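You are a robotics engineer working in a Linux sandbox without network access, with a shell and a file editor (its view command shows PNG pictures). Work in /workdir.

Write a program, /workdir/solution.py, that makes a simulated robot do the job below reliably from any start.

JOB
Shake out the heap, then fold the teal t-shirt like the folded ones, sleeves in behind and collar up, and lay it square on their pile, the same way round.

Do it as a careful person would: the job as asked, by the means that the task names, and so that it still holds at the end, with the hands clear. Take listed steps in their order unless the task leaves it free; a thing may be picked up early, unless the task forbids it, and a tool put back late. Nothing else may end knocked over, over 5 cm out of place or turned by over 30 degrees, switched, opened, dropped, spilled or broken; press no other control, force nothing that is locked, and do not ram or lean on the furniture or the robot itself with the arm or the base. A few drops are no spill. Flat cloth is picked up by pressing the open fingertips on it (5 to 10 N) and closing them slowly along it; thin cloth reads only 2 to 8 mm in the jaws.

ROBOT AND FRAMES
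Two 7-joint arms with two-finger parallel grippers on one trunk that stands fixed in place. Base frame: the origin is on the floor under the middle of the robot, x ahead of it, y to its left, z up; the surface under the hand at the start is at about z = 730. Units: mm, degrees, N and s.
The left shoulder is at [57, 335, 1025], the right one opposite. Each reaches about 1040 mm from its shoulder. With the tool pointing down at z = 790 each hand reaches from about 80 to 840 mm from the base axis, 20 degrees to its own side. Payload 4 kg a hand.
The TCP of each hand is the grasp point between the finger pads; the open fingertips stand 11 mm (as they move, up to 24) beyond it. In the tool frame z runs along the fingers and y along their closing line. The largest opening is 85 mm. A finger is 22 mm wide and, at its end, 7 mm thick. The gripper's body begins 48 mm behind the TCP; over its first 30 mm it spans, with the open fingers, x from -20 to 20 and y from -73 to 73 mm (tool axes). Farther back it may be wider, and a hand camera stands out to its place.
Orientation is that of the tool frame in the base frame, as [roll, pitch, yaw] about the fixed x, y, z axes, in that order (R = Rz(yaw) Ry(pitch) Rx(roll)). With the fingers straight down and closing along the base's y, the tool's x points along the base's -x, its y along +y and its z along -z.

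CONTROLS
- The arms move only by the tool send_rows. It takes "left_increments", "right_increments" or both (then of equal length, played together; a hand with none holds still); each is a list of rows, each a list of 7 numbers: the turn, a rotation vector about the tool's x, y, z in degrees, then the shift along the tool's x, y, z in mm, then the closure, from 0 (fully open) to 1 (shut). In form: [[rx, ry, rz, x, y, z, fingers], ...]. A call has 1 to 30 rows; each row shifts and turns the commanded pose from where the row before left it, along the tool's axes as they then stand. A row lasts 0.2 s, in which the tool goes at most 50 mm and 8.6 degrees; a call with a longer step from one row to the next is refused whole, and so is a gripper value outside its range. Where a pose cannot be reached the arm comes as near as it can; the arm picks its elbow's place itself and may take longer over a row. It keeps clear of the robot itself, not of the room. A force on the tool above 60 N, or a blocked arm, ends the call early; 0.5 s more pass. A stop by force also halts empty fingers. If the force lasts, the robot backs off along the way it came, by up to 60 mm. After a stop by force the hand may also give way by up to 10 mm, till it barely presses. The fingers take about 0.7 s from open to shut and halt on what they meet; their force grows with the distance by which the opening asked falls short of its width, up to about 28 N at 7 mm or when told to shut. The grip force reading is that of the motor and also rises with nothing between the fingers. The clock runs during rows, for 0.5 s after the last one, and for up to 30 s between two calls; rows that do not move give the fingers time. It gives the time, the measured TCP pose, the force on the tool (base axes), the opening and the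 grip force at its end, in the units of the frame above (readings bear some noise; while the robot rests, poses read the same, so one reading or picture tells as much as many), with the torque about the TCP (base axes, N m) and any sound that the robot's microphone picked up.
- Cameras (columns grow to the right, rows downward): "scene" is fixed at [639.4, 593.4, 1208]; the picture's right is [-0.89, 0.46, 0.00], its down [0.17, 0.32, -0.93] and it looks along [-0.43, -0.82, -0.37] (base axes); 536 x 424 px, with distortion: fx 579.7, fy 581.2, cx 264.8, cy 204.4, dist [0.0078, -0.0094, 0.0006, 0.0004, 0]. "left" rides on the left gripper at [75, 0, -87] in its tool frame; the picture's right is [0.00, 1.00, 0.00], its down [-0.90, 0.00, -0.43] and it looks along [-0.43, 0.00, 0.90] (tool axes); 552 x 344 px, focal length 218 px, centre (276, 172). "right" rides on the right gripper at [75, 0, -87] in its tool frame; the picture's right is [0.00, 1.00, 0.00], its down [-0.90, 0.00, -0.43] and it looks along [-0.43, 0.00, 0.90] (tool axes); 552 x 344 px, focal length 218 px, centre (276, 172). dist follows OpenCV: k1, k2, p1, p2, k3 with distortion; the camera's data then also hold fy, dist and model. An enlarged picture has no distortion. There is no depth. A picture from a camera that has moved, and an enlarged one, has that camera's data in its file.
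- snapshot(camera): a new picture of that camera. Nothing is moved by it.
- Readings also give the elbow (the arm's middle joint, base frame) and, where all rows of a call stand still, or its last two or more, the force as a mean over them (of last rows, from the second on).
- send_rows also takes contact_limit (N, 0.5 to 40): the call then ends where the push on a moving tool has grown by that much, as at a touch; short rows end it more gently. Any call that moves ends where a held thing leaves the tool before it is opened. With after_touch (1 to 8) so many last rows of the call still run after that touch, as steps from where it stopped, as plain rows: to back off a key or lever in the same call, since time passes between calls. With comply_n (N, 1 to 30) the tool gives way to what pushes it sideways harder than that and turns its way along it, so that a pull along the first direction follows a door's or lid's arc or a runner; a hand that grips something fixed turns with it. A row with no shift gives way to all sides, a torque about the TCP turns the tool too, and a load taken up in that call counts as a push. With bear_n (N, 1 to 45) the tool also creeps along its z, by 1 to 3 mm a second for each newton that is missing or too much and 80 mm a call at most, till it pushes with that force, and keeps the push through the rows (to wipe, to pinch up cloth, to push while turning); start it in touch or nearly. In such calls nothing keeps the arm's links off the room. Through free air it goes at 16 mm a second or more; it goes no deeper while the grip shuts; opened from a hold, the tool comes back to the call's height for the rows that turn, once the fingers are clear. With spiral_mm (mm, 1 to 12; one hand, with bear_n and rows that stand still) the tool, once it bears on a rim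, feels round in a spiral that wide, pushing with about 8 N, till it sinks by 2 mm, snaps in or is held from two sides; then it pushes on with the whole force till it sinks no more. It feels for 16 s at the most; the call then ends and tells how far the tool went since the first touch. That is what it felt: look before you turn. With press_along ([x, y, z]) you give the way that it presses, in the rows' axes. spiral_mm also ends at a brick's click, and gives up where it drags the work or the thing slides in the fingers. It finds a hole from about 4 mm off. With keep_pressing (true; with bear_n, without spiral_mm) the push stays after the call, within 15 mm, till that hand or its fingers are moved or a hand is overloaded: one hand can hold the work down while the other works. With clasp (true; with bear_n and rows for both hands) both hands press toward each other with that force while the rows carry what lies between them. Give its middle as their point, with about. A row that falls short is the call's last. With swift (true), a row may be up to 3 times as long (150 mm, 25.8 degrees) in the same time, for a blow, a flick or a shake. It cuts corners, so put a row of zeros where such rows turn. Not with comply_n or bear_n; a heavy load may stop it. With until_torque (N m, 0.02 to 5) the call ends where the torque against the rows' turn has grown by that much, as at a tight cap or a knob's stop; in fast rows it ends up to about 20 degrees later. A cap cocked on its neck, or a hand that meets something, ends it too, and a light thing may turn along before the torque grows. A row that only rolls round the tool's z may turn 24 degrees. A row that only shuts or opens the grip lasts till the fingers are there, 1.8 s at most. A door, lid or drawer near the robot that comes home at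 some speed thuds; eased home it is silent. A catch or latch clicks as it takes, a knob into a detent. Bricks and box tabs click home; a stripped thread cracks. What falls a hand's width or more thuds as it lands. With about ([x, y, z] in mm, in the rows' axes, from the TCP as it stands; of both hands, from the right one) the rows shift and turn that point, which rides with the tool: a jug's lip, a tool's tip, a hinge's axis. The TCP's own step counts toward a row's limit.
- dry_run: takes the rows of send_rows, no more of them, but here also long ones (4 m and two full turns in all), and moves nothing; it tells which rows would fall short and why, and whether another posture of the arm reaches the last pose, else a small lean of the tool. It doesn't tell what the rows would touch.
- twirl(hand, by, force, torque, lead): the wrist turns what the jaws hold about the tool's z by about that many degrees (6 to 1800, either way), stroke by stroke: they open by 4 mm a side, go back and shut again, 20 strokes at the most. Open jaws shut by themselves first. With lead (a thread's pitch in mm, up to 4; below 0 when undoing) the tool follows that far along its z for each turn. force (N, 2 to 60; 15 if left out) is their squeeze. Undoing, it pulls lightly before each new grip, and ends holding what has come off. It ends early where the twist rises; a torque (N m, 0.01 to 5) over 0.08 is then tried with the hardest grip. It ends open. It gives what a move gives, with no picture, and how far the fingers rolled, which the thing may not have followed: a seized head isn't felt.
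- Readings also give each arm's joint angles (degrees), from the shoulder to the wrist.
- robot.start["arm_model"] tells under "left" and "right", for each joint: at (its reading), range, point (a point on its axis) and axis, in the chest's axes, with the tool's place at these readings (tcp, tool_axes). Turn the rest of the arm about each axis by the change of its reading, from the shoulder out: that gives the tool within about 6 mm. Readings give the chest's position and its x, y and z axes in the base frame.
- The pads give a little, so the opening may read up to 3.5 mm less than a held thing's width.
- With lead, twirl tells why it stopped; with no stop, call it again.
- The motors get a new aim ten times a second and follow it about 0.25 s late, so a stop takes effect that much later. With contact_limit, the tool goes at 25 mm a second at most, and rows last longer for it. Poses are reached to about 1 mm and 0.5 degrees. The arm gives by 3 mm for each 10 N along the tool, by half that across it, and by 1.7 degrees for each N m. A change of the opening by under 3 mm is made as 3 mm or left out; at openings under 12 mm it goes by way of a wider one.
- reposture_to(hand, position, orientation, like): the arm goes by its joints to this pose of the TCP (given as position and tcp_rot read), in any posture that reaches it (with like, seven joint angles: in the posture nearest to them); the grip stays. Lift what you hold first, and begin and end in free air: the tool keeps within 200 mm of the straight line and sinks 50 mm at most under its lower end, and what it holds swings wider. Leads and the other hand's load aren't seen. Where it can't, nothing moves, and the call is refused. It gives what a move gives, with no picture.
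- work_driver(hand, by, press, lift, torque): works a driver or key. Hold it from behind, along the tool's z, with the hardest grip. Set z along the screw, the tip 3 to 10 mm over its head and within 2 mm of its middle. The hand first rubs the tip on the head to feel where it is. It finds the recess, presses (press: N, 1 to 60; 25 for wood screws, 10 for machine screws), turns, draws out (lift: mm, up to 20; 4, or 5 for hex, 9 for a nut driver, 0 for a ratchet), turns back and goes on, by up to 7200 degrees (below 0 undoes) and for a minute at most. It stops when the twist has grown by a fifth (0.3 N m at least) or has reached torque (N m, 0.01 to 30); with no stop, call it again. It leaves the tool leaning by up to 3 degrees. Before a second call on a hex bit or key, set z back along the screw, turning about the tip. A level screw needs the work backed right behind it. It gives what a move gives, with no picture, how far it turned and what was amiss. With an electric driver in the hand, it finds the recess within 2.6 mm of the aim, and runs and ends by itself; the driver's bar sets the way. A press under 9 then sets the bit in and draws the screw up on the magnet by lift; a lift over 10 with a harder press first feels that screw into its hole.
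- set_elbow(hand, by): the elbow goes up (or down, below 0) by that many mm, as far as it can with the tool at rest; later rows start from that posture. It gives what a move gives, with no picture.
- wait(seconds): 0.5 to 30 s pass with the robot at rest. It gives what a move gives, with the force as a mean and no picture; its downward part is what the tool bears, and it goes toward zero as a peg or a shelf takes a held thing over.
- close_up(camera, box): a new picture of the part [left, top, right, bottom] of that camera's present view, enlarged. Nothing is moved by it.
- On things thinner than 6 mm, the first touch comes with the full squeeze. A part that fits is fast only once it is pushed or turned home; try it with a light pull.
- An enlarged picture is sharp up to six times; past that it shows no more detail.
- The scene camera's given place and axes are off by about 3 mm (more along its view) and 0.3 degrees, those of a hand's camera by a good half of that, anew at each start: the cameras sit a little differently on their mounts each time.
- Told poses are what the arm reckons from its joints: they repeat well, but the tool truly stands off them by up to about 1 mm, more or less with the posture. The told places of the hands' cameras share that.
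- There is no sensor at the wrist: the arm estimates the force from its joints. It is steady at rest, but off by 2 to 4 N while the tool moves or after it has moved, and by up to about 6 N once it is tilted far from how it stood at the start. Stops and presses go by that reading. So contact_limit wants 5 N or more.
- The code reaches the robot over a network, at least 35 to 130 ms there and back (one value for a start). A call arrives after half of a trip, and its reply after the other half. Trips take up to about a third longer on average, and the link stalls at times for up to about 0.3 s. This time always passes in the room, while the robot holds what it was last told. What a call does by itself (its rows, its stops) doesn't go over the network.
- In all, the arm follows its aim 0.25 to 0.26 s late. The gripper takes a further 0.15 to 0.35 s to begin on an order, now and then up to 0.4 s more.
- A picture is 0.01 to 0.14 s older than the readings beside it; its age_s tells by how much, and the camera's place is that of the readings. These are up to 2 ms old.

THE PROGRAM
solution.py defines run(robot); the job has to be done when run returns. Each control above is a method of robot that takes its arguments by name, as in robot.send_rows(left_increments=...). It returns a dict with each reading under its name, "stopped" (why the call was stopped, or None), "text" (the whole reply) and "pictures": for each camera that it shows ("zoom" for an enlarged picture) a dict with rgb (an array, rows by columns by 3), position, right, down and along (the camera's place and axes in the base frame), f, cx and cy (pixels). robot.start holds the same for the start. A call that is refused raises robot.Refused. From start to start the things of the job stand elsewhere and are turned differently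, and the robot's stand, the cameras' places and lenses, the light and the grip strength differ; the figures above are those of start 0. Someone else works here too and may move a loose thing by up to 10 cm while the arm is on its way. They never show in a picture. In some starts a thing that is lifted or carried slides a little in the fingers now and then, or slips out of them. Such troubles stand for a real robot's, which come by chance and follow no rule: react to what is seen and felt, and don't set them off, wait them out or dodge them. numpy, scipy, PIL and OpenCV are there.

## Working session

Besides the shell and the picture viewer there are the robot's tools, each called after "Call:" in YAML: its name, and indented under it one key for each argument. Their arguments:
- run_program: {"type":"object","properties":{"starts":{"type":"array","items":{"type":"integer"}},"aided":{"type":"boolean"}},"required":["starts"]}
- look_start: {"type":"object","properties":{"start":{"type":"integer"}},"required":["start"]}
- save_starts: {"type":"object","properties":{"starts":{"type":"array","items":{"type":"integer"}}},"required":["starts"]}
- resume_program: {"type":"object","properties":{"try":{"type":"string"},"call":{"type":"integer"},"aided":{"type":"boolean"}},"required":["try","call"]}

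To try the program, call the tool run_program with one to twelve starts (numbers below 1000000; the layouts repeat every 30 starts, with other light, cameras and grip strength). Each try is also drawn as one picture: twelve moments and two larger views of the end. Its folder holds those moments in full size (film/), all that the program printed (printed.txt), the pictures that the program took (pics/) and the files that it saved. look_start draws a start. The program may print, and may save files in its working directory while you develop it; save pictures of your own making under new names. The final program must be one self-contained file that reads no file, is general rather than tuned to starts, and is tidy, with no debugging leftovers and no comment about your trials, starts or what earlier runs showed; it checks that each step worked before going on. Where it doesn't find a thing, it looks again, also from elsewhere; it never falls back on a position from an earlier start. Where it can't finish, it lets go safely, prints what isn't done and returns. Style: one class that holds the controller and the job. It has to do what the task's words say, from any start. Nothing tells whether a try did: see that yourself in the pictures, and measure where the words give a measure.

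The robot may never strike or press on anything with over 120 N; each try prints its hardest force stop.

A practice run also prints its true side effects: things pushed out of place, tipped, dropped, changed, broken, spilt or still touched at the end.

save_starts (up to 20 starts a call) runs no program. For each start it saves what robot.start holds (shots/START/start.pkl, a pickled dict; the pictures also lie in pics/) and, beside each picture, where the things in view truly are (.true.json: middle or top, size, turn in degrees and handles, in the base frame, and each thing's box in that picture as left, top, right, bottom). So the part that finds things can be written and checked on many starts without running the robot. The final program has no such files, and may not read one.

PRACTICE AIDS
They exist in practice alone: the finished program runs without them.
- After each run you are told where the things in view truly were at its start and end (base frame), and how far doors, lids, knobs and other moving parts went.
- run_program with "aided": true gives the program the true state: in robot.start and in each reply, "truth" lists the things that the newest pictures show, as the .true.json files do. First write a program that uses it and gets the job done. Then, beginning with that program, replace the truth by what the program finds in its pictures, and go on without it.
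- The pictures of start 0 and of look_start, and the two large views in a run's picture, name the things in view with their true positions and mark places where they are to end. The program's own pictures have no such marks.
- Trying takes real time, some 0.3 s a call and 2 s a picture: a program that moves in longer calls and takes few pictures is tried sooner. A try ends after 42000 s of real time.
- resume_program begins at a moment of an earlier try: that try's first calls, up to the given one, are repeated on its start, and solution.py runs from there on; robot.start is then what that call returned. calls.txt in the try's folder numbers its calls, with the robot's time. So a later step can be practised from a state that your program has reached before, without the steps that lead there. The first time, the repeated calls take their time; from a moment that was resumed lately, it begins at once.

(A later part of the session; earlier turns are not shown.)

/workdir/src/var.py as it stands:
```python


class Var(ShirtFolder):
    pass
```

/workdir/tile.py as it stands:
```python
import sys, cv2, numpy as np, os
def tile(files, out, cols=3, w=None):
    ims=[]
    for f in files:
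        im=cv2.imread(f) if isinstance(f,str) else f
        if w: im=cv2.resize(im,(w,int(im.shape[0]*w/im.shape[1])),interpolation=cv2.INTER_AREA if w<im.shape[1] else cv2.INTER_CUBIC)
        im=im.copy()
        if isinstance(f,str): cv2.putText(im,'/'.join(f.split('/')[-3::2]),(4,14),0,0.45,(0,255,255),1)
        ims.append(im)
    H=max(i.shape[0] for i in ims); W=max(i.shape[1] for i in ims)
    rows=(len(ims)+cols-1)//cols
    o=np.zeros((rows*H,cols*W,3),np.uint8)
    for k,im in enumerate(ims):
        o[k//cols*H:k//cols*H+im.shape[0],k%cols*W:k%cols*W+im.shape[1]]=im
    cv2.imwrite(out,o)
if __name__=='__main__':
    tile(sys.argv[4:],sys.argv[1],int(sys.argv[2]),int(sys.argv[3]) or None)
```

```bash
cd /workdir; cat sim/robot.py sim/go.py sim/three.py sim/film3.py
```

```text
import pickle, json, sys, os, time, numpy as np, cv2
from scipy.spatial.transform import Rotation as Rot
sys.path.insert(0,'/workdir')
from kin import Arm
from cloth import Cloth, outline
HANDS=('left','right'); TICK=0.02
class Refused(Exception): pass
PILES={int(k):v for k,v in json.load(open('/workdir/sim/piles.json')).items()}; PILES[9]=[480,520,-20]
ext=lambda w:24.5-13.5*(w/85)**2.5
BOX=np.array([[0,1,3],[0,3,2],[4,6,7],[4,7,5],[0,4,5],[0,5,1],[2,3,7],[2,7,6],[0,2,6],[0,6,4],[1,5,7],[1,7,3]])
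def box(p,R,x,y,z): return np.array([[a,b,c] for a in x for b in y for c in z])@R.T+p
def limb(a,b,r):
    z=(b-a)/np.linalg.norm(b-a); x=np.cross(z,[.3,.5,.8]); x/=np.linalg.norm(x)
    return box(a,np.stack([x,np.cross(z,x),z],1),(-r,r),(-r,r),(0,np.linalg.norm(b-a)))
def segdist(a,b,c,d):
    t=np.linspace(0,1,9)[:,None]; return np.linalg.norm((a+t*(b-a))[:,None]-(c+t*(d-c))[None],axis=2).min()
def emblem(im,u,v):
    for r,col,o in((69,(250,190,50),0),(58,(240,130,50),2),(40,(205,60,70),8),(20,(215,205,205),16)): cv2.circle(im,(u,v+o),r,col,-1)
    for k in range(-80,80,18): cv2.rectangle(im,(u+k,v-112),(u+k+9,v-90),(190,190,195),-1)
class Robot:
    Refused=Refused; every=30
    def __init__(s,n,layers=None,cloth=None,slip=0.,shove=False,heap=True,out=None):
        s.rs=rs=np.random.RandomState(n); s.n=n; s.out=out; s.layers=layers; s.slip=slip; s.shove=shove
        st=pickle.load(open(f'/workdir/shots/{n%30}/start.pkl','rb')); s.arm={h:Arm(h) for h in HANDS}
        s.q={h:np.array(st[h+'_joint angles']) for h in HANDS}; s.p={}; s.R={}
        for h in HANDS:
            s.q[h]=s.arm[h].ik(s.q[h],np.array(st[h+'_position']),Rot.from_euler('xyz',st[h+'_tcp_rot'],degrees=True).as_matrix())[0]
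            s.p[h],s.R[h]=s.arm[h].fk(s.q[h])[:2]
        s.w={h:85. for h in HANDS}; s.g={h:0. for h in HANDS}; s.hold={h:None for h in HANDS}; s.push={h:0. for h in HANDS}; s.tried={h:False for h in HANDS}
        s.t=0; s.awake=0; s.quiet=0; s.warn=[]; s.film=[]; s.calls=0
        s.c=c=Cloth(**(cloth or {})); s.pile=np.array(PILES[n%30],float); c.set_pile(s.pile[:2],s.pile[2])
        s.tex=[np.full((800,800,3),(46,88,88),np.uint8) for _ in range(2)]; emblem(s.tex[0],400,400+35)
        s.ptex=np.zeros((400,400,3),np.uint8); o=np.array([(0,-179),(136,-179),(136,143),(84,161),(70,173),(40,156),(0,150)])
        cv2.fillPoly(s.ptex,[np.vstack([o,o[::-1]*[-1,1]])+200],(78,50,112)); emblem(s.ptex,200,200-65)
        s.cast={h:np.array([1+rs.uniform(-.08,.2),1,1+rs.uniform(-.15,.08)])*rs.uniform(.8,1.2) for h in HANDS}
        s.err={h:(rs.randn(3)*1.0,Rot.from_rotvec(rs.randn(3)*0.1,degrees=True).as_matrix()) for h in HANDS}
        if heap: s.make_heap()
        s.start=s.reply(); s.start['arm_model']=st['arm_model']; s.start['pictures']={}
    def make_heap(s):
        c=s.c; rs=s.rs; f=f'/workdir/sim/heaps/{s.n%24}.npy'
        if not os.path.exists(f):
            r=np.random.RandomState(s.n%24); R=Rot.from_euler('xz',[180*r.randint(2),r.uniform(0,360)],degrees=True)
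            k=r.randint(len(c.uv)); c.set(R.apply(np.c_[c.uv-c.uv[k],np.zeros(len(c.uv))])+[500,0,1600]); c.set_pile([5000,0],0); c.pin([k])
            for _ in range(150): c.advance(24,c.x[[k]])
            ph=r.uniform(0,6)
            for t in np.linspace(0,1,130): c.advance(24,np.array([[500+90*t*np.cos(ph+9*t),90*t*np.sin(ph+9*t),1600-770*t]]))
            c.pin([])
            for _ in range(80): c.advance(24)
            os.makedirs(os.path.dirname(f),exist_ok=True); np.save(f,c.x); c.set_pile(s.pile[:2],s.pile[2])
        x=np.load(f); x[:,:2]-=x[:,:2].mean(0); x=Rot.from_euler('z',rs.uniform(0,6.3)).apply(x)+[440,10,0]; c.set(x); s.quiet=99
    def lay_flat(s,centre,angle,face_up):
        c=s.c; a=np.radians(angle); v=np.array([np.cos(a),np.sin(a)]); u=np.array([v[1],-v[0]])*(1 if face_up else -1)
        c.set(np.c_[centre+c.uv[:,:1]*u+c.uv[:,1:]*v,np.full(len(c.uv),732.)])
    def where(s,uv):
        c=s.c; k=np.argsort(np.linalg.norm(c.uv-uv,axis=1))[:4]; A=np.c_[c.uv[k]-uv,np.ones(4)]
        return np.linalg.lstsq(A,c.x[k],rcond=None)[0][2]
    def hits(s,p):
        c=s.c; x=c.x; a,b,d=(x[c.T[:,i],:2]-p[:2] for i in range(3)); cr=lambda u,v:u[:,0]*v[:,1]-u[:,1]*v[:,0]
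        w=np.stack([cr(b,d),cr(d,a),cr(a,b)],1); w/=w.sum(1,keepdims=True)+1e-9; k=np.where((w>=0).all(1))[0]
        z=(x[c.T[k],2]*w[k]).sum(1); uv=(c.uv[c.T[k]]*w[k][...,None]).sum(1); o=np.argsort(-z); return z[o],uv[o]
    def ground(s,p):
        a=np.radians(s.pile[2]); d=p[:2]-s.pile[:2]
        return 768. if abs(d@[np.cos(a),np.sin(a)])<176 and abs(d@[-np.sin(a),np.cos(a)])<139 else 730.
    def tips(s,h,p,R): return [p+R@[0,k*(s.w[h]/2+3.5),ext(s.w[h])] for k in(-1,1)]
    def depth(s,h,p,R):
        if p[2]>850: return -99.
        if s.hold[h]: return max(s.ground(t)+s.hold[h]['floor']-t[2] for t in s.tips(h,p,R))
        return max(s.ground(t)+min(16,2.2*(s.hits(t)[0]<t[2]+60).sum())-t[2] for t in s.tips(h,p,R))
    def repin(s): s.c.pin(np.concatenate([g['idx'] for g in s.hold.values() if g]+[np.zeros(0,int)]))
    def grab(s,h):
        c=s.c; p,R,w=s.p[h],s.R[h],s.w[h]; tips=s.tips(h,p,R); m=(tips[0]+tips[1])/2; s.tried[h]=True
        if s.push[h]<1.0 and m[2]<s.ground(m)+25: s.note(f'{h} closes without pressing')
        if abs(tips[0][2]-tips[1][2])>4: s.note(f'{h} tips not level {tips[0][2]-tips[1][2]:.0f}')
        y=R[:,1]*[1,1,0]; y/=np.linalg.norm(y); F=np.stack([np.cross(y,[0,0,1]),y,[0,0,1]],1); L=(c.x-m)@F
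        ok=(np.abs(L[:,0])<14)&(np.abs(L[:,1])<w/2+8)&(L[:,2]<70)&(L[:,2]>(-22 if s.push[h]>=1 else 0))
        if s.layers:
            uv=np.vstack([s.hits(t)[1][:s.layers] for t in(m,*tips)])
            ok&=np.linalg.norm(c.uv[:,None]-uv[None],axis=2).min(1)<w/2+22 if len(uv) else False
        if not any(len(s.hits(t)[0]) for t in (m*.3+tips[0]*.7,m*.3+tips[1]*.7,*tips)): ok[:]=False
        for g in s.hold.values():
            if g: ok[g['idx']]=False
        idx=np.where(ok)[0]
        if len(idx):
            n=max(1,len(s.hits(m)[0])); s.hold[h]=dict(idx=idx,L=L[idx],F=R.T@F,w0=w,end=min(4+1.5*n,14.),floor=min(2.2*n,9),base=s.ground(m)-m[2]+2); s.repin()
            if s.out: print(f'      ({h} took uv',sorted({tuple(int(a) for a in (v/40).round()*40) for v in c.uv[idx]})[:6],')')
    def targets(s):
        out=[]
        for h,g in s.hold.items():
            if not g: continue
            L=g['L'].copy(); half=g['w0']/2+4; t=np.clip((g['w0']-s.w[h])/(g['w0']-g['end']),0,1); k=1-t*(1-6.5/half)
            a=np.abs(L[:,1]); y=np.sign(L[:,1])*(np.minimum(a,half)*k+np.maximum(a-half,0)); up=np.maximum(half-a,0)*np.sqrt(1-k*k)*.85
            hgt=L[:,2]-g['base']; L[:,1]=y+np.sign(L[:,1])*t*np.minimum(hgt,20)*.35; L[:,2]+=up-t*np.maximum(hgt-14,0)*.4
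            p,R=s.p[h],s.R[h]; out.append(p+R[:,2]*ext(s.w[h])+L@(R@g['F']).T)
        return np.vstack(out) if out else None
    def tick(s,goal):
        c=s.c; k=0; x=c.x; lo,hi=x.min(0)-60,x.max(0)+60
        for h in HANDS:
            if h in goal:
                p,R=goal[h]; s.p[h]=s.p[h]+(p-s.p[h])*.2; s.R[h]=R
            want=85*(1-s.g[h]); g=s.hold[h]; want=max(want,g['end'] if g else 0); d=np.clip(want-s.w[h],-120*TICK,120*TICK)
            if d<-.05 and not g and not s.tried[h] and s.p[h][2]<s.ground(s.p[h])+50 and s.depth(h,s.p[h],s.R[h])>-4: s.grab(h)
            if d>.05 or s.p[h][2]>830: s.tried[h]=False
            s.w[h]+=d
            if g and d>0 and s.w[h]>g['end']+(7 if s.push[h]<1 else g['w0']-g['end']-2): s.hold[h]=None; s.repin(); s.quiet=0
            if g and s.slip and s.p[h][2]>900 and s.rs.rand()<s.slip*TICK: s.hold[h]=None; s.repin(); s.quiet=0; s.tried[h]=True; s.lost=True; s.note(h+' SLIP')
            if (s.p[h]>lo-[80,80,300]).all() and (s.p[h]<hi+[80,80,0]).all():
                z=s.R[h][:,2]; c.CA[k,:3]=s.p[h]-z*75-c.Z0; c.CB[k,:3]=-z*220; c.CR[k]=40; k+=1
        c.N[5]=k
        if any(s.hold.values()): s.quiet=0
        if s.quiet<25:
            v=c.advance(27,s.targets()); s.awake+=TICK
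            s.quiet=s.quiet+1 if v<40 or np.abs(c.x-x).mean()<0.04 else s.quiet+0.15
        s.t+=TICK
        if s.out and s.quiet<25 and int(s.t/TICK+.5)%s.every==0: s.frame()
    def note(s,m):
        m=f'{s.t:.0f}s {m}'; s.warn.append(m)
        if s.out: print('   !!',m)
    def force(s,h):
        f=s.c.force(s.hold[h]['idx'])*.6 if s.hold[h] else np.zeros(3); return f+[0,0,s.push[h]]
    def reply(s,stopped=None):
        r=dict(stopped=stopped,text='clock',clock=round(s.t,1),pictures={})
        for h,a in s.arm.items():
            P=a.fk(s.q[h])[2]; r[h+'_position']=s.p[h].round(1).tolist(); r[h+'_tcp_rot']=Rot.from_matrix(s.R[h]).as_euler('xyz',degrees=True).round(1).tolist()
            r[h+'_wrist_force']=(s.force(h)+s.rs.randn(3)*1.2).round(1).tolist(); r[h+'_grip_width']=round(s.w[h],1); r[h+'_finger_force']=20. if s.hold[h] else 0.
            r[h+'_joint angles']=s.q[h].round(1).tolist(); r[h+'_elbow']=P[3].round(1).tolist()
        return r
    def check(s,seen):
        body={}
        def say(key,m):
            if key not in seen: seen.add(key); s.note(m)
        for h in HANDS:
            p,R,P,_=s.arm[h].fk(s.q[h]); z=R[:,2]; cam=p+R@[75,0,-95]
            body[h]=[(P[1],P[3],48,'upper'),(P[3],P[5],48,'fore'),(P[5],p-z*110,45,'wrist'),(p-z*70+R[:,1]*35,p-z*70-R[:,1]*35,28,'grip'),(p-z*50,p+z*15,14+s.w[h]/2,'finger'),(cam+R[:,1]*35,cam-R[:,1]*35,22,'cam')]
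            for a,b,r,name in body[h]:
                if min(a[1],b[1])-r<-490 or max(a[0],b[0])+r>1000: say(h+'wall',f'{h} {name} WALL {a.round()} {b.round()}')
                if name!='finger' and min(a[2]-s.ground(a),b[2]-s.ground(b))-r<0: say(h+'table',f'{h} {name} TABLE {a.round()} {b.round()}')
                if segdist(a,b,np.array([570,-115,1800.]),np.array([570,300,1800.]))<r+30: say(h+'lamp',f'{h} {name} LAMP')
            for a,b,r,name in body[h][2:]:
                if segdist(a,b,P[1]*[1,1,0]+[0,0,760],P[1])<r+52 or segdist(a,b,np.array([40,0,760.]),np.array([40,0,1800.]))<r+30: say(h+'base',f'{h} {name} BASE')
        for a,b,r,n1 in body['left']:
            for c,d,q,n2 in body['right']:
                if np.linalg.norm(a+b-c-d)<900 and segdist(a,b,c,d)<r+q+10: say('self',f'SELF left {n1} right {n2} {segdist(a,b,c,d)-r-q:.0f} at {s.p["left"].round()} {s.p["right"].round()}')
    def send_rows(s,left_increments=None,right_increments=None,swift=False,bear_n=None,contact_limit=None,**other):
        assert not other and not(swift and bear_n),other
        rows={h:r for h,r in(('left',left_increments),('right',right_increments)) if r}; n={len(r) for r in rows.values()}; assert len(n)==1; n=n.pop(); assert n<=30
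        m=3 if swift else 1
        for r in sum(rows.values(),[]):
            if np.linalg.norm(r[3:6])>50*m or np.linalg.norm(r[:3])>(24 if np.hypot(r[0],r[1])<.01 and not swift else 8.6*m) or not 0<=r[6]<=1: raise Refused(str(r))
        s.calls+=1
        if s.shove and s.rs.rand()<.15 and not any(s.hold.values()) and s.t<20:
            s.shove=False; d=s.rs.uniform(-70,70,2); s.c.set(s.c.x+[*d,0]); s.note(f'SHOVE {d.round()}')
        cmd={h:(s.p[h].copy(),s.R[h].copy()) for h in rows}; creep={h:0. for h in rows}; seen=set(); stopped=None; s.lost=False
        f0={h:s.force(h) for h in rows}; goal={}; late={h:[s.g[h]]*12 for h in rows}
        for i in range(n+1):
            nxt={}; ticks=10 if i<n else 32
            for h in rows:
                p,R=cmd[h]; r=rows[h][i] if i<n else [0]*6+[rows[h][-1][6] if not stopped else late[h][-1]]
                pt,Rt=p+R@r[3:6],R@Rot.from_rotvec(r[:3],degrees=True).as_matrix(); q0=s.q[h]
                s.q[h],e,er,P=s.arm[h].ik(q0,pt,Rt,14); nxt[h]=(pt,Rt,r)
                if e>3 or er>1.5:
                    if h+'short' not in seen: seen.add(h+'short'); s.note(f'{h} SHORT {e:.0f} {er:.0f} at {pt.round()} q {s.q[h].round()}')
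                    pt,Rt=s.arm[h].fk(s.q[h])[:2]
                nxt[h]+=(pt,Rt); ticks=max(ticks,int(np.abs(s.q[h]-q0).max()/(130 if swift else 70)/TICK))
                if contact_limit: ticks=max(ticks,int(np.linalg.norm(r[3:6])/25/TICK))
            s.check(seen); a0={h:goal.get(h,(s.p[h],s.R[h])) if i==0 else last[h] for h in rows}; last={h:nxt[h][3:] for h in rows}
            rv={h:Rot.from_matrix(a0[h][1].T@last[h][1]).as_rotvec() for h in rows}
            for k in range(ticks):
                u=(k+1)/ticks
                for h in rows:
                    R=a0[h][1]@cv2.Rodrigues(rv[h]*u)[0]; p=a0[h][0]+(last[h][0]-a0[h][0])*u+R[:,2]*creep[h]; d=s.depth(h,p,R)
                    s.push[h]=max(0,d*3.3); goal[h]=(p+[0,0,max(d,0)],R)
                    if bear_n: creep[h]=min(80,creep[h]+(bear_n-s.push[h])*2*TICK)
                    late[h].append(nxt[h][2][6]); s.g[h]=late[h].pop(0)
                s.tick(goal)
                if not stopped:
                    if s.lost: stopped='what was held has left the hand'
                    elif max(s.push.values())>60: stopped='force'; s.note(f'FORCE {s.push}')
                    elif contact_limit and k%3==0 and any(np.linalg.norm(s.force(h)-f0[h])>contact_limit for h in rows): stopped='contact'
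                    if stopped: break
            if max(s.push.values())>25 and 'push' not in seen: seen.add('push'); s.note(f'push {s.push}')
            if stopped:
                for h in rows: s.q[h]=s.arm[h].ik(s.q[h],*goal[h],8)[0]
                for _ in range(30): s.tick(goal)
                break
            cmd={h:nxt[h][:2] for h in rows}
        for h in rows:
            s.p[h]=goal[h][0]; s.push[h]=min(s.push[h],10)
        return s.reply(stopped)
    def wait(s,seconds):
        for _ in range(int(seconds/TICK)): s.tick({})
        return s.reply()
    def reposture_to(s,hand,position,orientation,like):
        a=s.arm[hand]; R=Rot.from_euler('xyz',orientation,degrees=True).as_matrix(); q0=s.q[hand]
        q1,e,er,P=a.ik(np.clip(like,*a.rng.T),np.array(position,float),R,60)
        if e>2 or er>1: s.note(f'{hand} REPOSTURE refused {np.round(position)} {np.round(like)}'); raise Refused('no posture')
        keep=s.warn; note=s.note; got=[]; s.note=got.append; s.q[hand]=q1; s.check(set()); s.note=note
        if any('SELF' in m or 'BASE' in m for m in got): s.q[hand]=q0; s.note('REPOSTURE refused '+got[0]); raise Refused('it found no way there; nothing moved')
        s.calls+=1; seen={'self'}
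        for u in np.linspace(0,1,12):
            s.q[hand]=q0+(q1-q0)*u; s.p[hand],s.R[hand]=a.fk(s.q[hand])[:2]; s.check(seen)
            for _ in range(4): s.tick({})
        s.t+=5; return s.reply()
    def set_elbow(s,hand,by):
        a=s.arm[hand]; q=s.q[hand]; z0=a.fk(q)[2][3,2]
        for _ in range(120):
            p,R,P,J=a.jac(q); nl=np.linalg.svd(J)[2][-1]; dz=a.fk(q+nl)[2][3,2]-P[3,2]
            if abs(dz)<.1 or abs(P[3,2]-z0)>abs(by): break
            q=a.ik(q+nl*np.sign(dz*by),s.p[hand],s.R[hand],4)[0]
        s.q[hand]=q; return s.wait(1.5)
    def scene(s,skip=None):
        c=s.c; V=[c.x]; col=[]; a=np.radians(s.pile[2])
        def add(v,k): V.append(v); col.append(k)
        for h in HANDS:
            p,R,P,_=s.arm[h].fk(s.q[h]); p,R=s.p[h],s.R[h]; w=s.w[h]/2; e=ext(s.w[h])
            for k in(-1,1):
                add(box(p,R,(-11,11),(k*w,k*(w+7)),(e-40,e)),(30,30,30)); add(box(p,R,(-16,16),(k*(w+2),k*(w+30)),(-70,e-40)),(25,25,25))
            if h!=skip: add(box(p,R,(-35,35),(-40,40),(-140,-50)),(25,25,25)); add(box(p,R,(50,95),(-45,45),(-115,-88)),(190,190,190)); add(limb(p-R[:,2]*140,P[5],38),(170,170,170))
            add(limb(P[5],P[3],38),(170,170,170)); add(limb(P[3],P[1],40),(170,170,170)); add(limb(P[1]*[1,1,0]+[0,0,750],P[1],42),(170,170,170))
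        add(box(np.zeros(3),np.eye(3),(-50,180),(-480,480),(725,755)),(30,28,28))
        T=np.vstack([c.T]+[BOX+len(c.uv)+8*i for i in range(len(col))])
        return np.vstack(V),T,np.array(col,float)
    def render(s,cam,w,h,skip=None):
        c=s.c; V,T,col=s.scene(skip); I,B,Z=c.raster(V,T,cam,w,h); f4=lambda v:np.asarray(v,'f4')
        ray=f4(cam['along'])+f4((np.arange(w)+.5-cam['cx'])/cam['f'])[None,:,None]*f4(cam['right'])+f4((np.arange(h)+.5-cam['cy'])/cam['f'])[:,None,None]*f4(cam['down'])
        def plane(z):
            t=(z-cam['position'][2])/np.minimum(ray[...,2],-1e-3); return f4(cam['position'][0]+t*ray[...,0]),f4(cam['position'][1]+t*ray[...,1]),t
        x,y,far=plane(730); im=np.empty((h,w,3),'f4'); im[:]=(150,147,143); im*=(1.05+(y-300)/4000).clip(.7,1.2)[...,None]
        im[(x>1003)|(y<-495)]=(135,128,115); im[(x<1003)&(y>800)]=(55,85,65); a=np.radians(s.pile[2])
        for z in(740,749,758,766):
            x,y,t=plane(z); x-=s.pile[0]; y-=s.pile[1]
            g=cv2.remap(s.ptex,f4(200-x*np.sin(a)+y*np.cos(a)),f4(200+x*np.cos(a)+y*np.sin(a)-(14 if z<750 else 0)),cv2.INTER_NEAREST); m=g[...,2]>0
            im[m]=g[m] if z>750 else(40,40,42); far=np.where(m,t,far)
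        nt=len(c.T); vis=(I>=0)&(Z*(far+3)>1); m=vis&(I<nt); k=c.T[I[m]]; b=B[m][...,None]; c.f['normals']()
        n=(c.NR[k,:3]*b).sum(1); uv=((c.uv[k]*b).sum(1)+400).astype(int); x=c.x; fn=np.cross(x[c.T[:,1]]-x[c.T[:,0]],x[c.T[:,2]]-x[c.T[:,0]])
        front=(fn[I[m]]*ray[m]).sum(1)<0
        im[m]=np.where(front[:,None],s.tex[0][uv[:,1],uv[:,0]],s.tex[1][uv[:,1],uv[:,0]])*(0.5+0.55*np.abs(n@[.25,.35,.9]))[:,None]
        m2=vis&~m; im[m2]=col[(I[m2]-nt)//12]*(0.8+0.04*((I[m2]-nt)%12//2))[:,None]
        d=f4(np.minimum(np.where(m,1/(Z+1e-9),far),3000)); im*=(1-np.clip((d-cv2.GaussianBlur(d,(0,0),w/250))/14,0,.4))[...,None]
        return im
    def camera(s,h):
        p,R=s.p[h],s.R[h]; return dict(position=p+R@[75,0,-87],right=R[:,1].copy(),down=R@[-.9028,0,-.43],along=R@[-.43,0,.9028],f=217.5,cx=276.,cy=172.)
    def shoot(s,h,cam,over):
        dp,dR=s.err[h]; true=dict(position=cam['position']+dp,**{k:dR@cam[k] for k in('right','down','along')},**{k:cam[k]*over for k in('f','cx','cy')})
        im=cv2.resize(s.render(true,552*over,344*over,h),(552,344),interpolation=cv2.INTER_AREA); im=cv2.GaussianBlur(im,(0,0),.5)
        cam['rgb']=(im*s.cast[h]+s.rs.randn(344,552,1)*2).clip(0,255).astype('u1'); s.wait(.12); return cam
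    def snapshot(s,camera): return {} if camera=='scene' else dict(pictures={camera:s.shoot(camera,s.camera(camera),2)})
    def close_up(s,camera,box):
        cam=s.camera(camera); k=min(552/(box[2]-box[0]),344/(box[3]-box[1])); cam.update(f=cam['f']*k,cx=(276-box[0])*k,cy=(172-box[1])*k)
        return dict(pictures={'zoom':s.shoot(camera,cam,1)})
    def view(s,pos,at,f,w,h):
        a=np.array(at,float)-pos; a/=np.linalg.norm(a); r=np.cross(a,[0.02,0,1]); r/=np.linalg.norm(r)
        return (s.render(dict(position=np.array(pos,float),along=a,right=r,down=np.cross(a,r),f=f,cx=w/2,cy=h/2),w,h)*1.3).clip(0,255).astype('u1')[:,:,::-1].copy()
    def frame(s):
        im=s.view([1900,-700,1700],[480,70,960],380,240,210); cv2.putText(im,f'{s.t:.1f}',(2,12),0,.4,(0,255,255),1); s.film.append(im)
    def judge(s):
        c=s.c; x=c.x; a=np.radians(s.pile[2]); U=np.array([[np.cos(a),np.sin(a)],[-np.sin(a),np.cos(a)]]); L=(x[:,:2]-s.pile[:2])@U.T
        lo,hi=L.min(0),L.max(0); neck=(s.where([0,240])[:2]-s.pile[:2])@U.T; edges=np.array([lo[0]+179,hi[0]-173,lo[1]+136,hi[1]-136])
        z,uv=s.hits(s.where([0,35])); c.f['normals'](); front=(np.abs(c.uv[:,0])<110)&(c.uv[:,1]>-30); up=c.NR[front,2].mean()
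        top=np.mean([np.linalg.norm(s.hits(x[k]+1e-3)[1][:1]-c.uv[k])<15 for k in np.where(front&(np.arange(len(x))>=c.nb))[0]])
        m=np.zeros((600,600),'u1')
        for t in c.T: cv2.fillConvexPoly(m,(L[t]+300).astype('i4'),1)
        side=lambda k:np.array([np.where(r)[0][[0,-1]] for r in k if r.any()] or [[0,0]])
        e=side(m[int(lo[1])+330:int(hi[1])+270])[:,0]; f=side(m.T[int(lo[0])+325:int(hi[0])+255]); wob=max(np.ptp(e),*np.ptp(f,axis=0))
        ok=np.abs(edges).max()<22 and abs(edges[1]-edges[0])<22 and abs(edges[3]-edges[2])<22 and abs(neck[1])<20 and neck[0]>100 and up>.9 and top>.97 and wob<=20 and not any(s.hold.values())
        return dict(ok=bool(ok),edges=edges.round().tolist(),neck=neck.round().tolist(),up=round(float(up),2),top=round(float(top),2),wob=int(wob),zmax=int(x[:,2].max()),t=int(s.t),awake=int(s.awake),calls=s.calls)
    def save_film(s,name,first=0,last=None,cols=8,step=1):
        f=s.film[first:last:step]; f=f+[f[0]*0]*(-len(f)%cols); cv2.imwrite(name,np.vstack([np.hstack(f[i:i+cols]) for i in range(0,len(f),cols)]))
if __name__=='__main__':
    for n in range(int(sys.argv[1]),24,2): Robot(n)
import sys, os, shutil, time, traceback
os.environ['OMP_NUM_THREADS']=os.environ['OPENBLAS_NUM_THREADS']='1'
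from robot import *
cv2.setNumThreads(1)
G={}; exec(compile(open('/workdir/src/main.py').read(),'/workdir/src/main.py','exec'),G); exec(compile(open('/workdir/src/var.py').read(),'var','exec'),G); exec(compile(open('/workdir/src/dev.py').read(),'dev','exec'),G)
def episode(n,film=False,prep=None,top=1,**kw):
    d=f'/workdir/tmp/sim/{n}'; shutil.rmtree(d,ignore_errors=True); os.makedirs(d); G['Dev'].folder=d
    r=Robot(n,out=film or None,**kw); s=G[os.environ.get('CLS','Dev')](r); t=time.time(); note=r.note; r.note=lambda m:(s.log('   ##',m),r.warn.append(m))
    def few(f):
        def call(*a):
            keep,r.layers=r.layers,top
            try: return f(*a)
            finally: r.layers=keep
        return call
    s.lay_by_diagonal=few(s.lay_by_diagonal); s.lay_by_corners=few(s.lay_by_corners)
    try: (prep or (lambda r,s:s.work()))(r,s)
    except Exception: traceback.print_exc()
    print(n,r.judge(),f'{time.time()-t:.0f}s',[w[:60] for w in r.warn][:6],flush=True)
    if film: r.save_film(d+'/film.png')
    return r,s
if __name__=='__main__':
    for n in eval(sys.argv[1]): episode(n,**eval(sys.argv[2] if len(sys.argv)>2 else '{}'))
from go import *
sys.path.insert(0,'/workdir'); from tile import tile
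def shot(r,c,txt,f=520,size=380):
    sc=r.scene; r.scene=lambda skip=None:(r.c.x,r.c.T,np.zeros((1,3)))
    im=r.view([c[0]-1,c[1],1500],[c[0],c[1],740],f,size,size); r.scene=sc
    cv2.putText(im,txt,(3,14),0,.45,(0,255,255),1); return im
BASE={k:v for k,v in vars(G['ShirtFolder']).items() if k.isupper()}
def run(n,bend,first,last,par={},ims=None,show=(2,3),cloth={}):
    "steps first..last-1; states are cached after each step"
    for k,v in {**BASE,**par}.items(): setattr(G['ShirtFolder'],k,v)
    def prep(r,s):
        r.lay_flat(np.array([565,-45])+r.rs.uniform(-15,15,2),88+r.rs.uniform(-4,4),n%2==0); step=s.fold_first_side
        name=lambda k:f'/workdir/sim/heaps/s{n}_{bend}_{k}.pkl'
        if first:
            x,s.placement=pickle.load(open(name(first-1),'rb')); r.c.set(x); step=[0,s.fold_second_side,s.fold_in_half,s.lay_on_pile][first]
        for k in range(first,last):
            s.look(); s.find_pile()
            try: step=step()
            except RuntimeError as e: print('  X',e); s.put_down()
            s.send(); r.wait(1); pickle.dump((r.c.x,s.placement),open(name(k),'wb'))
            if k in show: ims.append(shot(r,r.c.x.mean(0) if k<3 else r.pile,f'{n} b{bend} s{k} {list(par.values())}',520 if k>1 else 370))
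            if step is None: break
    return episode(n,film=True,prep=prep,heap=False,cloth=dict(bend=bend,**cloth))
if __name__=='__main__':
    ims=[]
    for a in eval(sys.argv[1]): run(*a,ims=ims,show=eval(os.environ.get('SHOW','(2,3)')))
    tile(ims,sys.argv[2] if len(sys.argv)>2 else '/workdir/tmp/a.png',int(os.environ.get('COLS',5)))
from three import *
def frame(s):
    if not any(s.hold.values()) and s.t-getattr(s,'last',-9)>1.6: return
    if any(s.hold.values()): s.last=s.t
    c=AT; im=s.view([c[0]+EYE[0],c[1]+EYE[1],730+EYE[2]],[*c,800],420,380,260); cv2.putText(im,f'{s.t:.1f}',(2,12),0,.4,(0,255,255),1); s.film.append(im)
Robot.frame=frame
import robot; 
a=eval(sys.argv[1]); AT=eval(sys.argv[2]); EYE=eval(sys.argv[3]); Robot.every=int(sys.argv[4])
ims=[]; r,s=run(*a,ims=ims); r.film+= [cv2.resize(i,(260,260)) for i in ims]; tile(r.film[-20:],'/workdir/tmp/a.png',5)
```

```bash
cd /workdir; python3 - <<'E'
import cv2,glob,sys
sys.path.insert(0,'/workdir')
from tile import tile
ims=[]
for k in ('068_right','069_left','071_right','072_left','074_right','075_left','076_scene','082_left','083_right'):
    im=cv2.imread(f'runs/008_start25/pics/{k}.png'); im=cv2.resize(im,(630,393)); im=(255*(im/255.)**.7).astype('u1'); cv2.putText(im,k,(3,14),0,.5,(0,255,255),1); ims.append(im)
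tile(ims,'tmp/a.png',3)
E
cat tmp/real.py tmp/r1.py; cat runs/008_start25/printed.txt | tail -20 | cut -c1-300; grep truth runs/008_start25/log.txt | cut -c1-400
```

```text
import sys, json, glob, os, pickle, numpy as np, cv2
G={}; exec(compile(open('/workdir/src/main.py').read(),'/workdir/src/main.py','exec'),G); exec(compile(open('/workdir/src/var.py').read(),'var','exec'),G); exec(compile(open('/workdir/src/dev.py').read(),'dev','exec'),G)
globals().update({k:v for k,v in G.items() if not k.startswith('__')})
def load(f):
    j=json.load(open(f[:-4]+'.json')); d={k:np.array(j[k],float) for k in('position','right','down','along')}
    d.update(f=j.get('f',j.get('fx')),cx=j['cx'],cy=j['cy'],rgb=cv2.imread(f)[:,:,::-1].copy()); return d
class R: 
    start=pickle.load(open('/workdir/shots/0/start.pkl','rb'))
def dev(files,folder='/workdir/tmp/real',count=0):
    os.makedirs(folder,exist_ok=True); G['Dev'].folder=folder; s=G['Dev'](R); s.pictures=[load(f) for f in files]; s.count=count; s.find_shirt(TABLE+3); s.dump(); return s
exec(open('/workdir/tmp/real.py').read())
import time
for k,d in enumerate(sorted(glob.glob('/workdir/runs/006_start*'))):
    fs=[sorted(glob.glob(d+f'/pics/*_{h}.png'))[-1] for h in('left','right')]
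    s=dev(fs,count=k); t=time.time(); s.placement=s.fit(s.distance,outline()); g,b=s.misfit(outline())
    print(d[-8:],np.round(s.placement[0]),round(heading(s.placement[1])),(abs(g)<12).mean().round(2),round(b),s.face_up(),round(time.time()-t,1),[int(s.corner(on_side(c,sd))[1]) for c in(HEM,CUFF) for sd in(1,-1)])
[   48 c  16.3]    truth {'centre': [446.0, 8.0, 774.0], 'corners': [[338.0, 79.0, 740.0], [383.0, -68.0, 791.0], [536.0, -63.0, 733.0], [512.0, 153.0, 737.0]], 'top_z': 874.0, 'own_corners': [[540.0, 15.0, 733.0], [436.0, -11.0, 732.0], [527.0, 133.0, 742.0], [515.0, -52.0, 731.0]], 'lies_open': 0.12, 'neck': [337.0, 39.0, 734.0]}
[ 4070 c 109.1]    truth {'centre': [364.0, -133.0, 741.0], 'corners': [[271.0, 264.0, 732.0], [368.0, -447.0, 752.0], [405.0, -446.0, 755.0], [299.0, 270.0, 737.0]], 'top_z': 775.0, 'own_corners': [[403.0, -416.0, 736.0], [617.0, -111.0, 734.0], [307.0, 261.0, 737.0], [369.0, -434.0, 731.0]], 'lies_open': 0.38, 'neck': [455.0, -65.0, 732.0]}
[ 5467 c 155.0]    truth {'centre': [542.0, -76.0, 734.0], 'corners': [[215.0, 112.0, 745.0], [313.0, -425.0, 738.0], [746.0, -433.0, 745.0], [866.0, 99.0, 742.0]], 'top_z': 760.0, 'own_corners': [[744.0, -433.0, 732.0], [334.0, -413.0, 749.0], [236.0, 102.0, 747.0], [874.0, 66.0, 731.0]], 'lies_open': 0.92, 'neck': [546.0, 216.0, 732.0]}
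[ 6585 c 195.6]    truth {'centre': [497.0, -73.0, 736.0], 'corners': [[215.0, 111.0, 745.0], [313.0, -421.0, 737.0], [677.0, -428.0, 739.0], [679.0, 202.0, 741.0]], 'top_z': 771.0, 'own_corners': [[595.0, -431.0, 746.0], [334.0, -409.0, 749.0], [236.0, 102.0, 746.0], [526.0, 80.0, 742.0]], 'lies_open': 0.69, 'neck': [549.0, 219.0, 732.0]}
```

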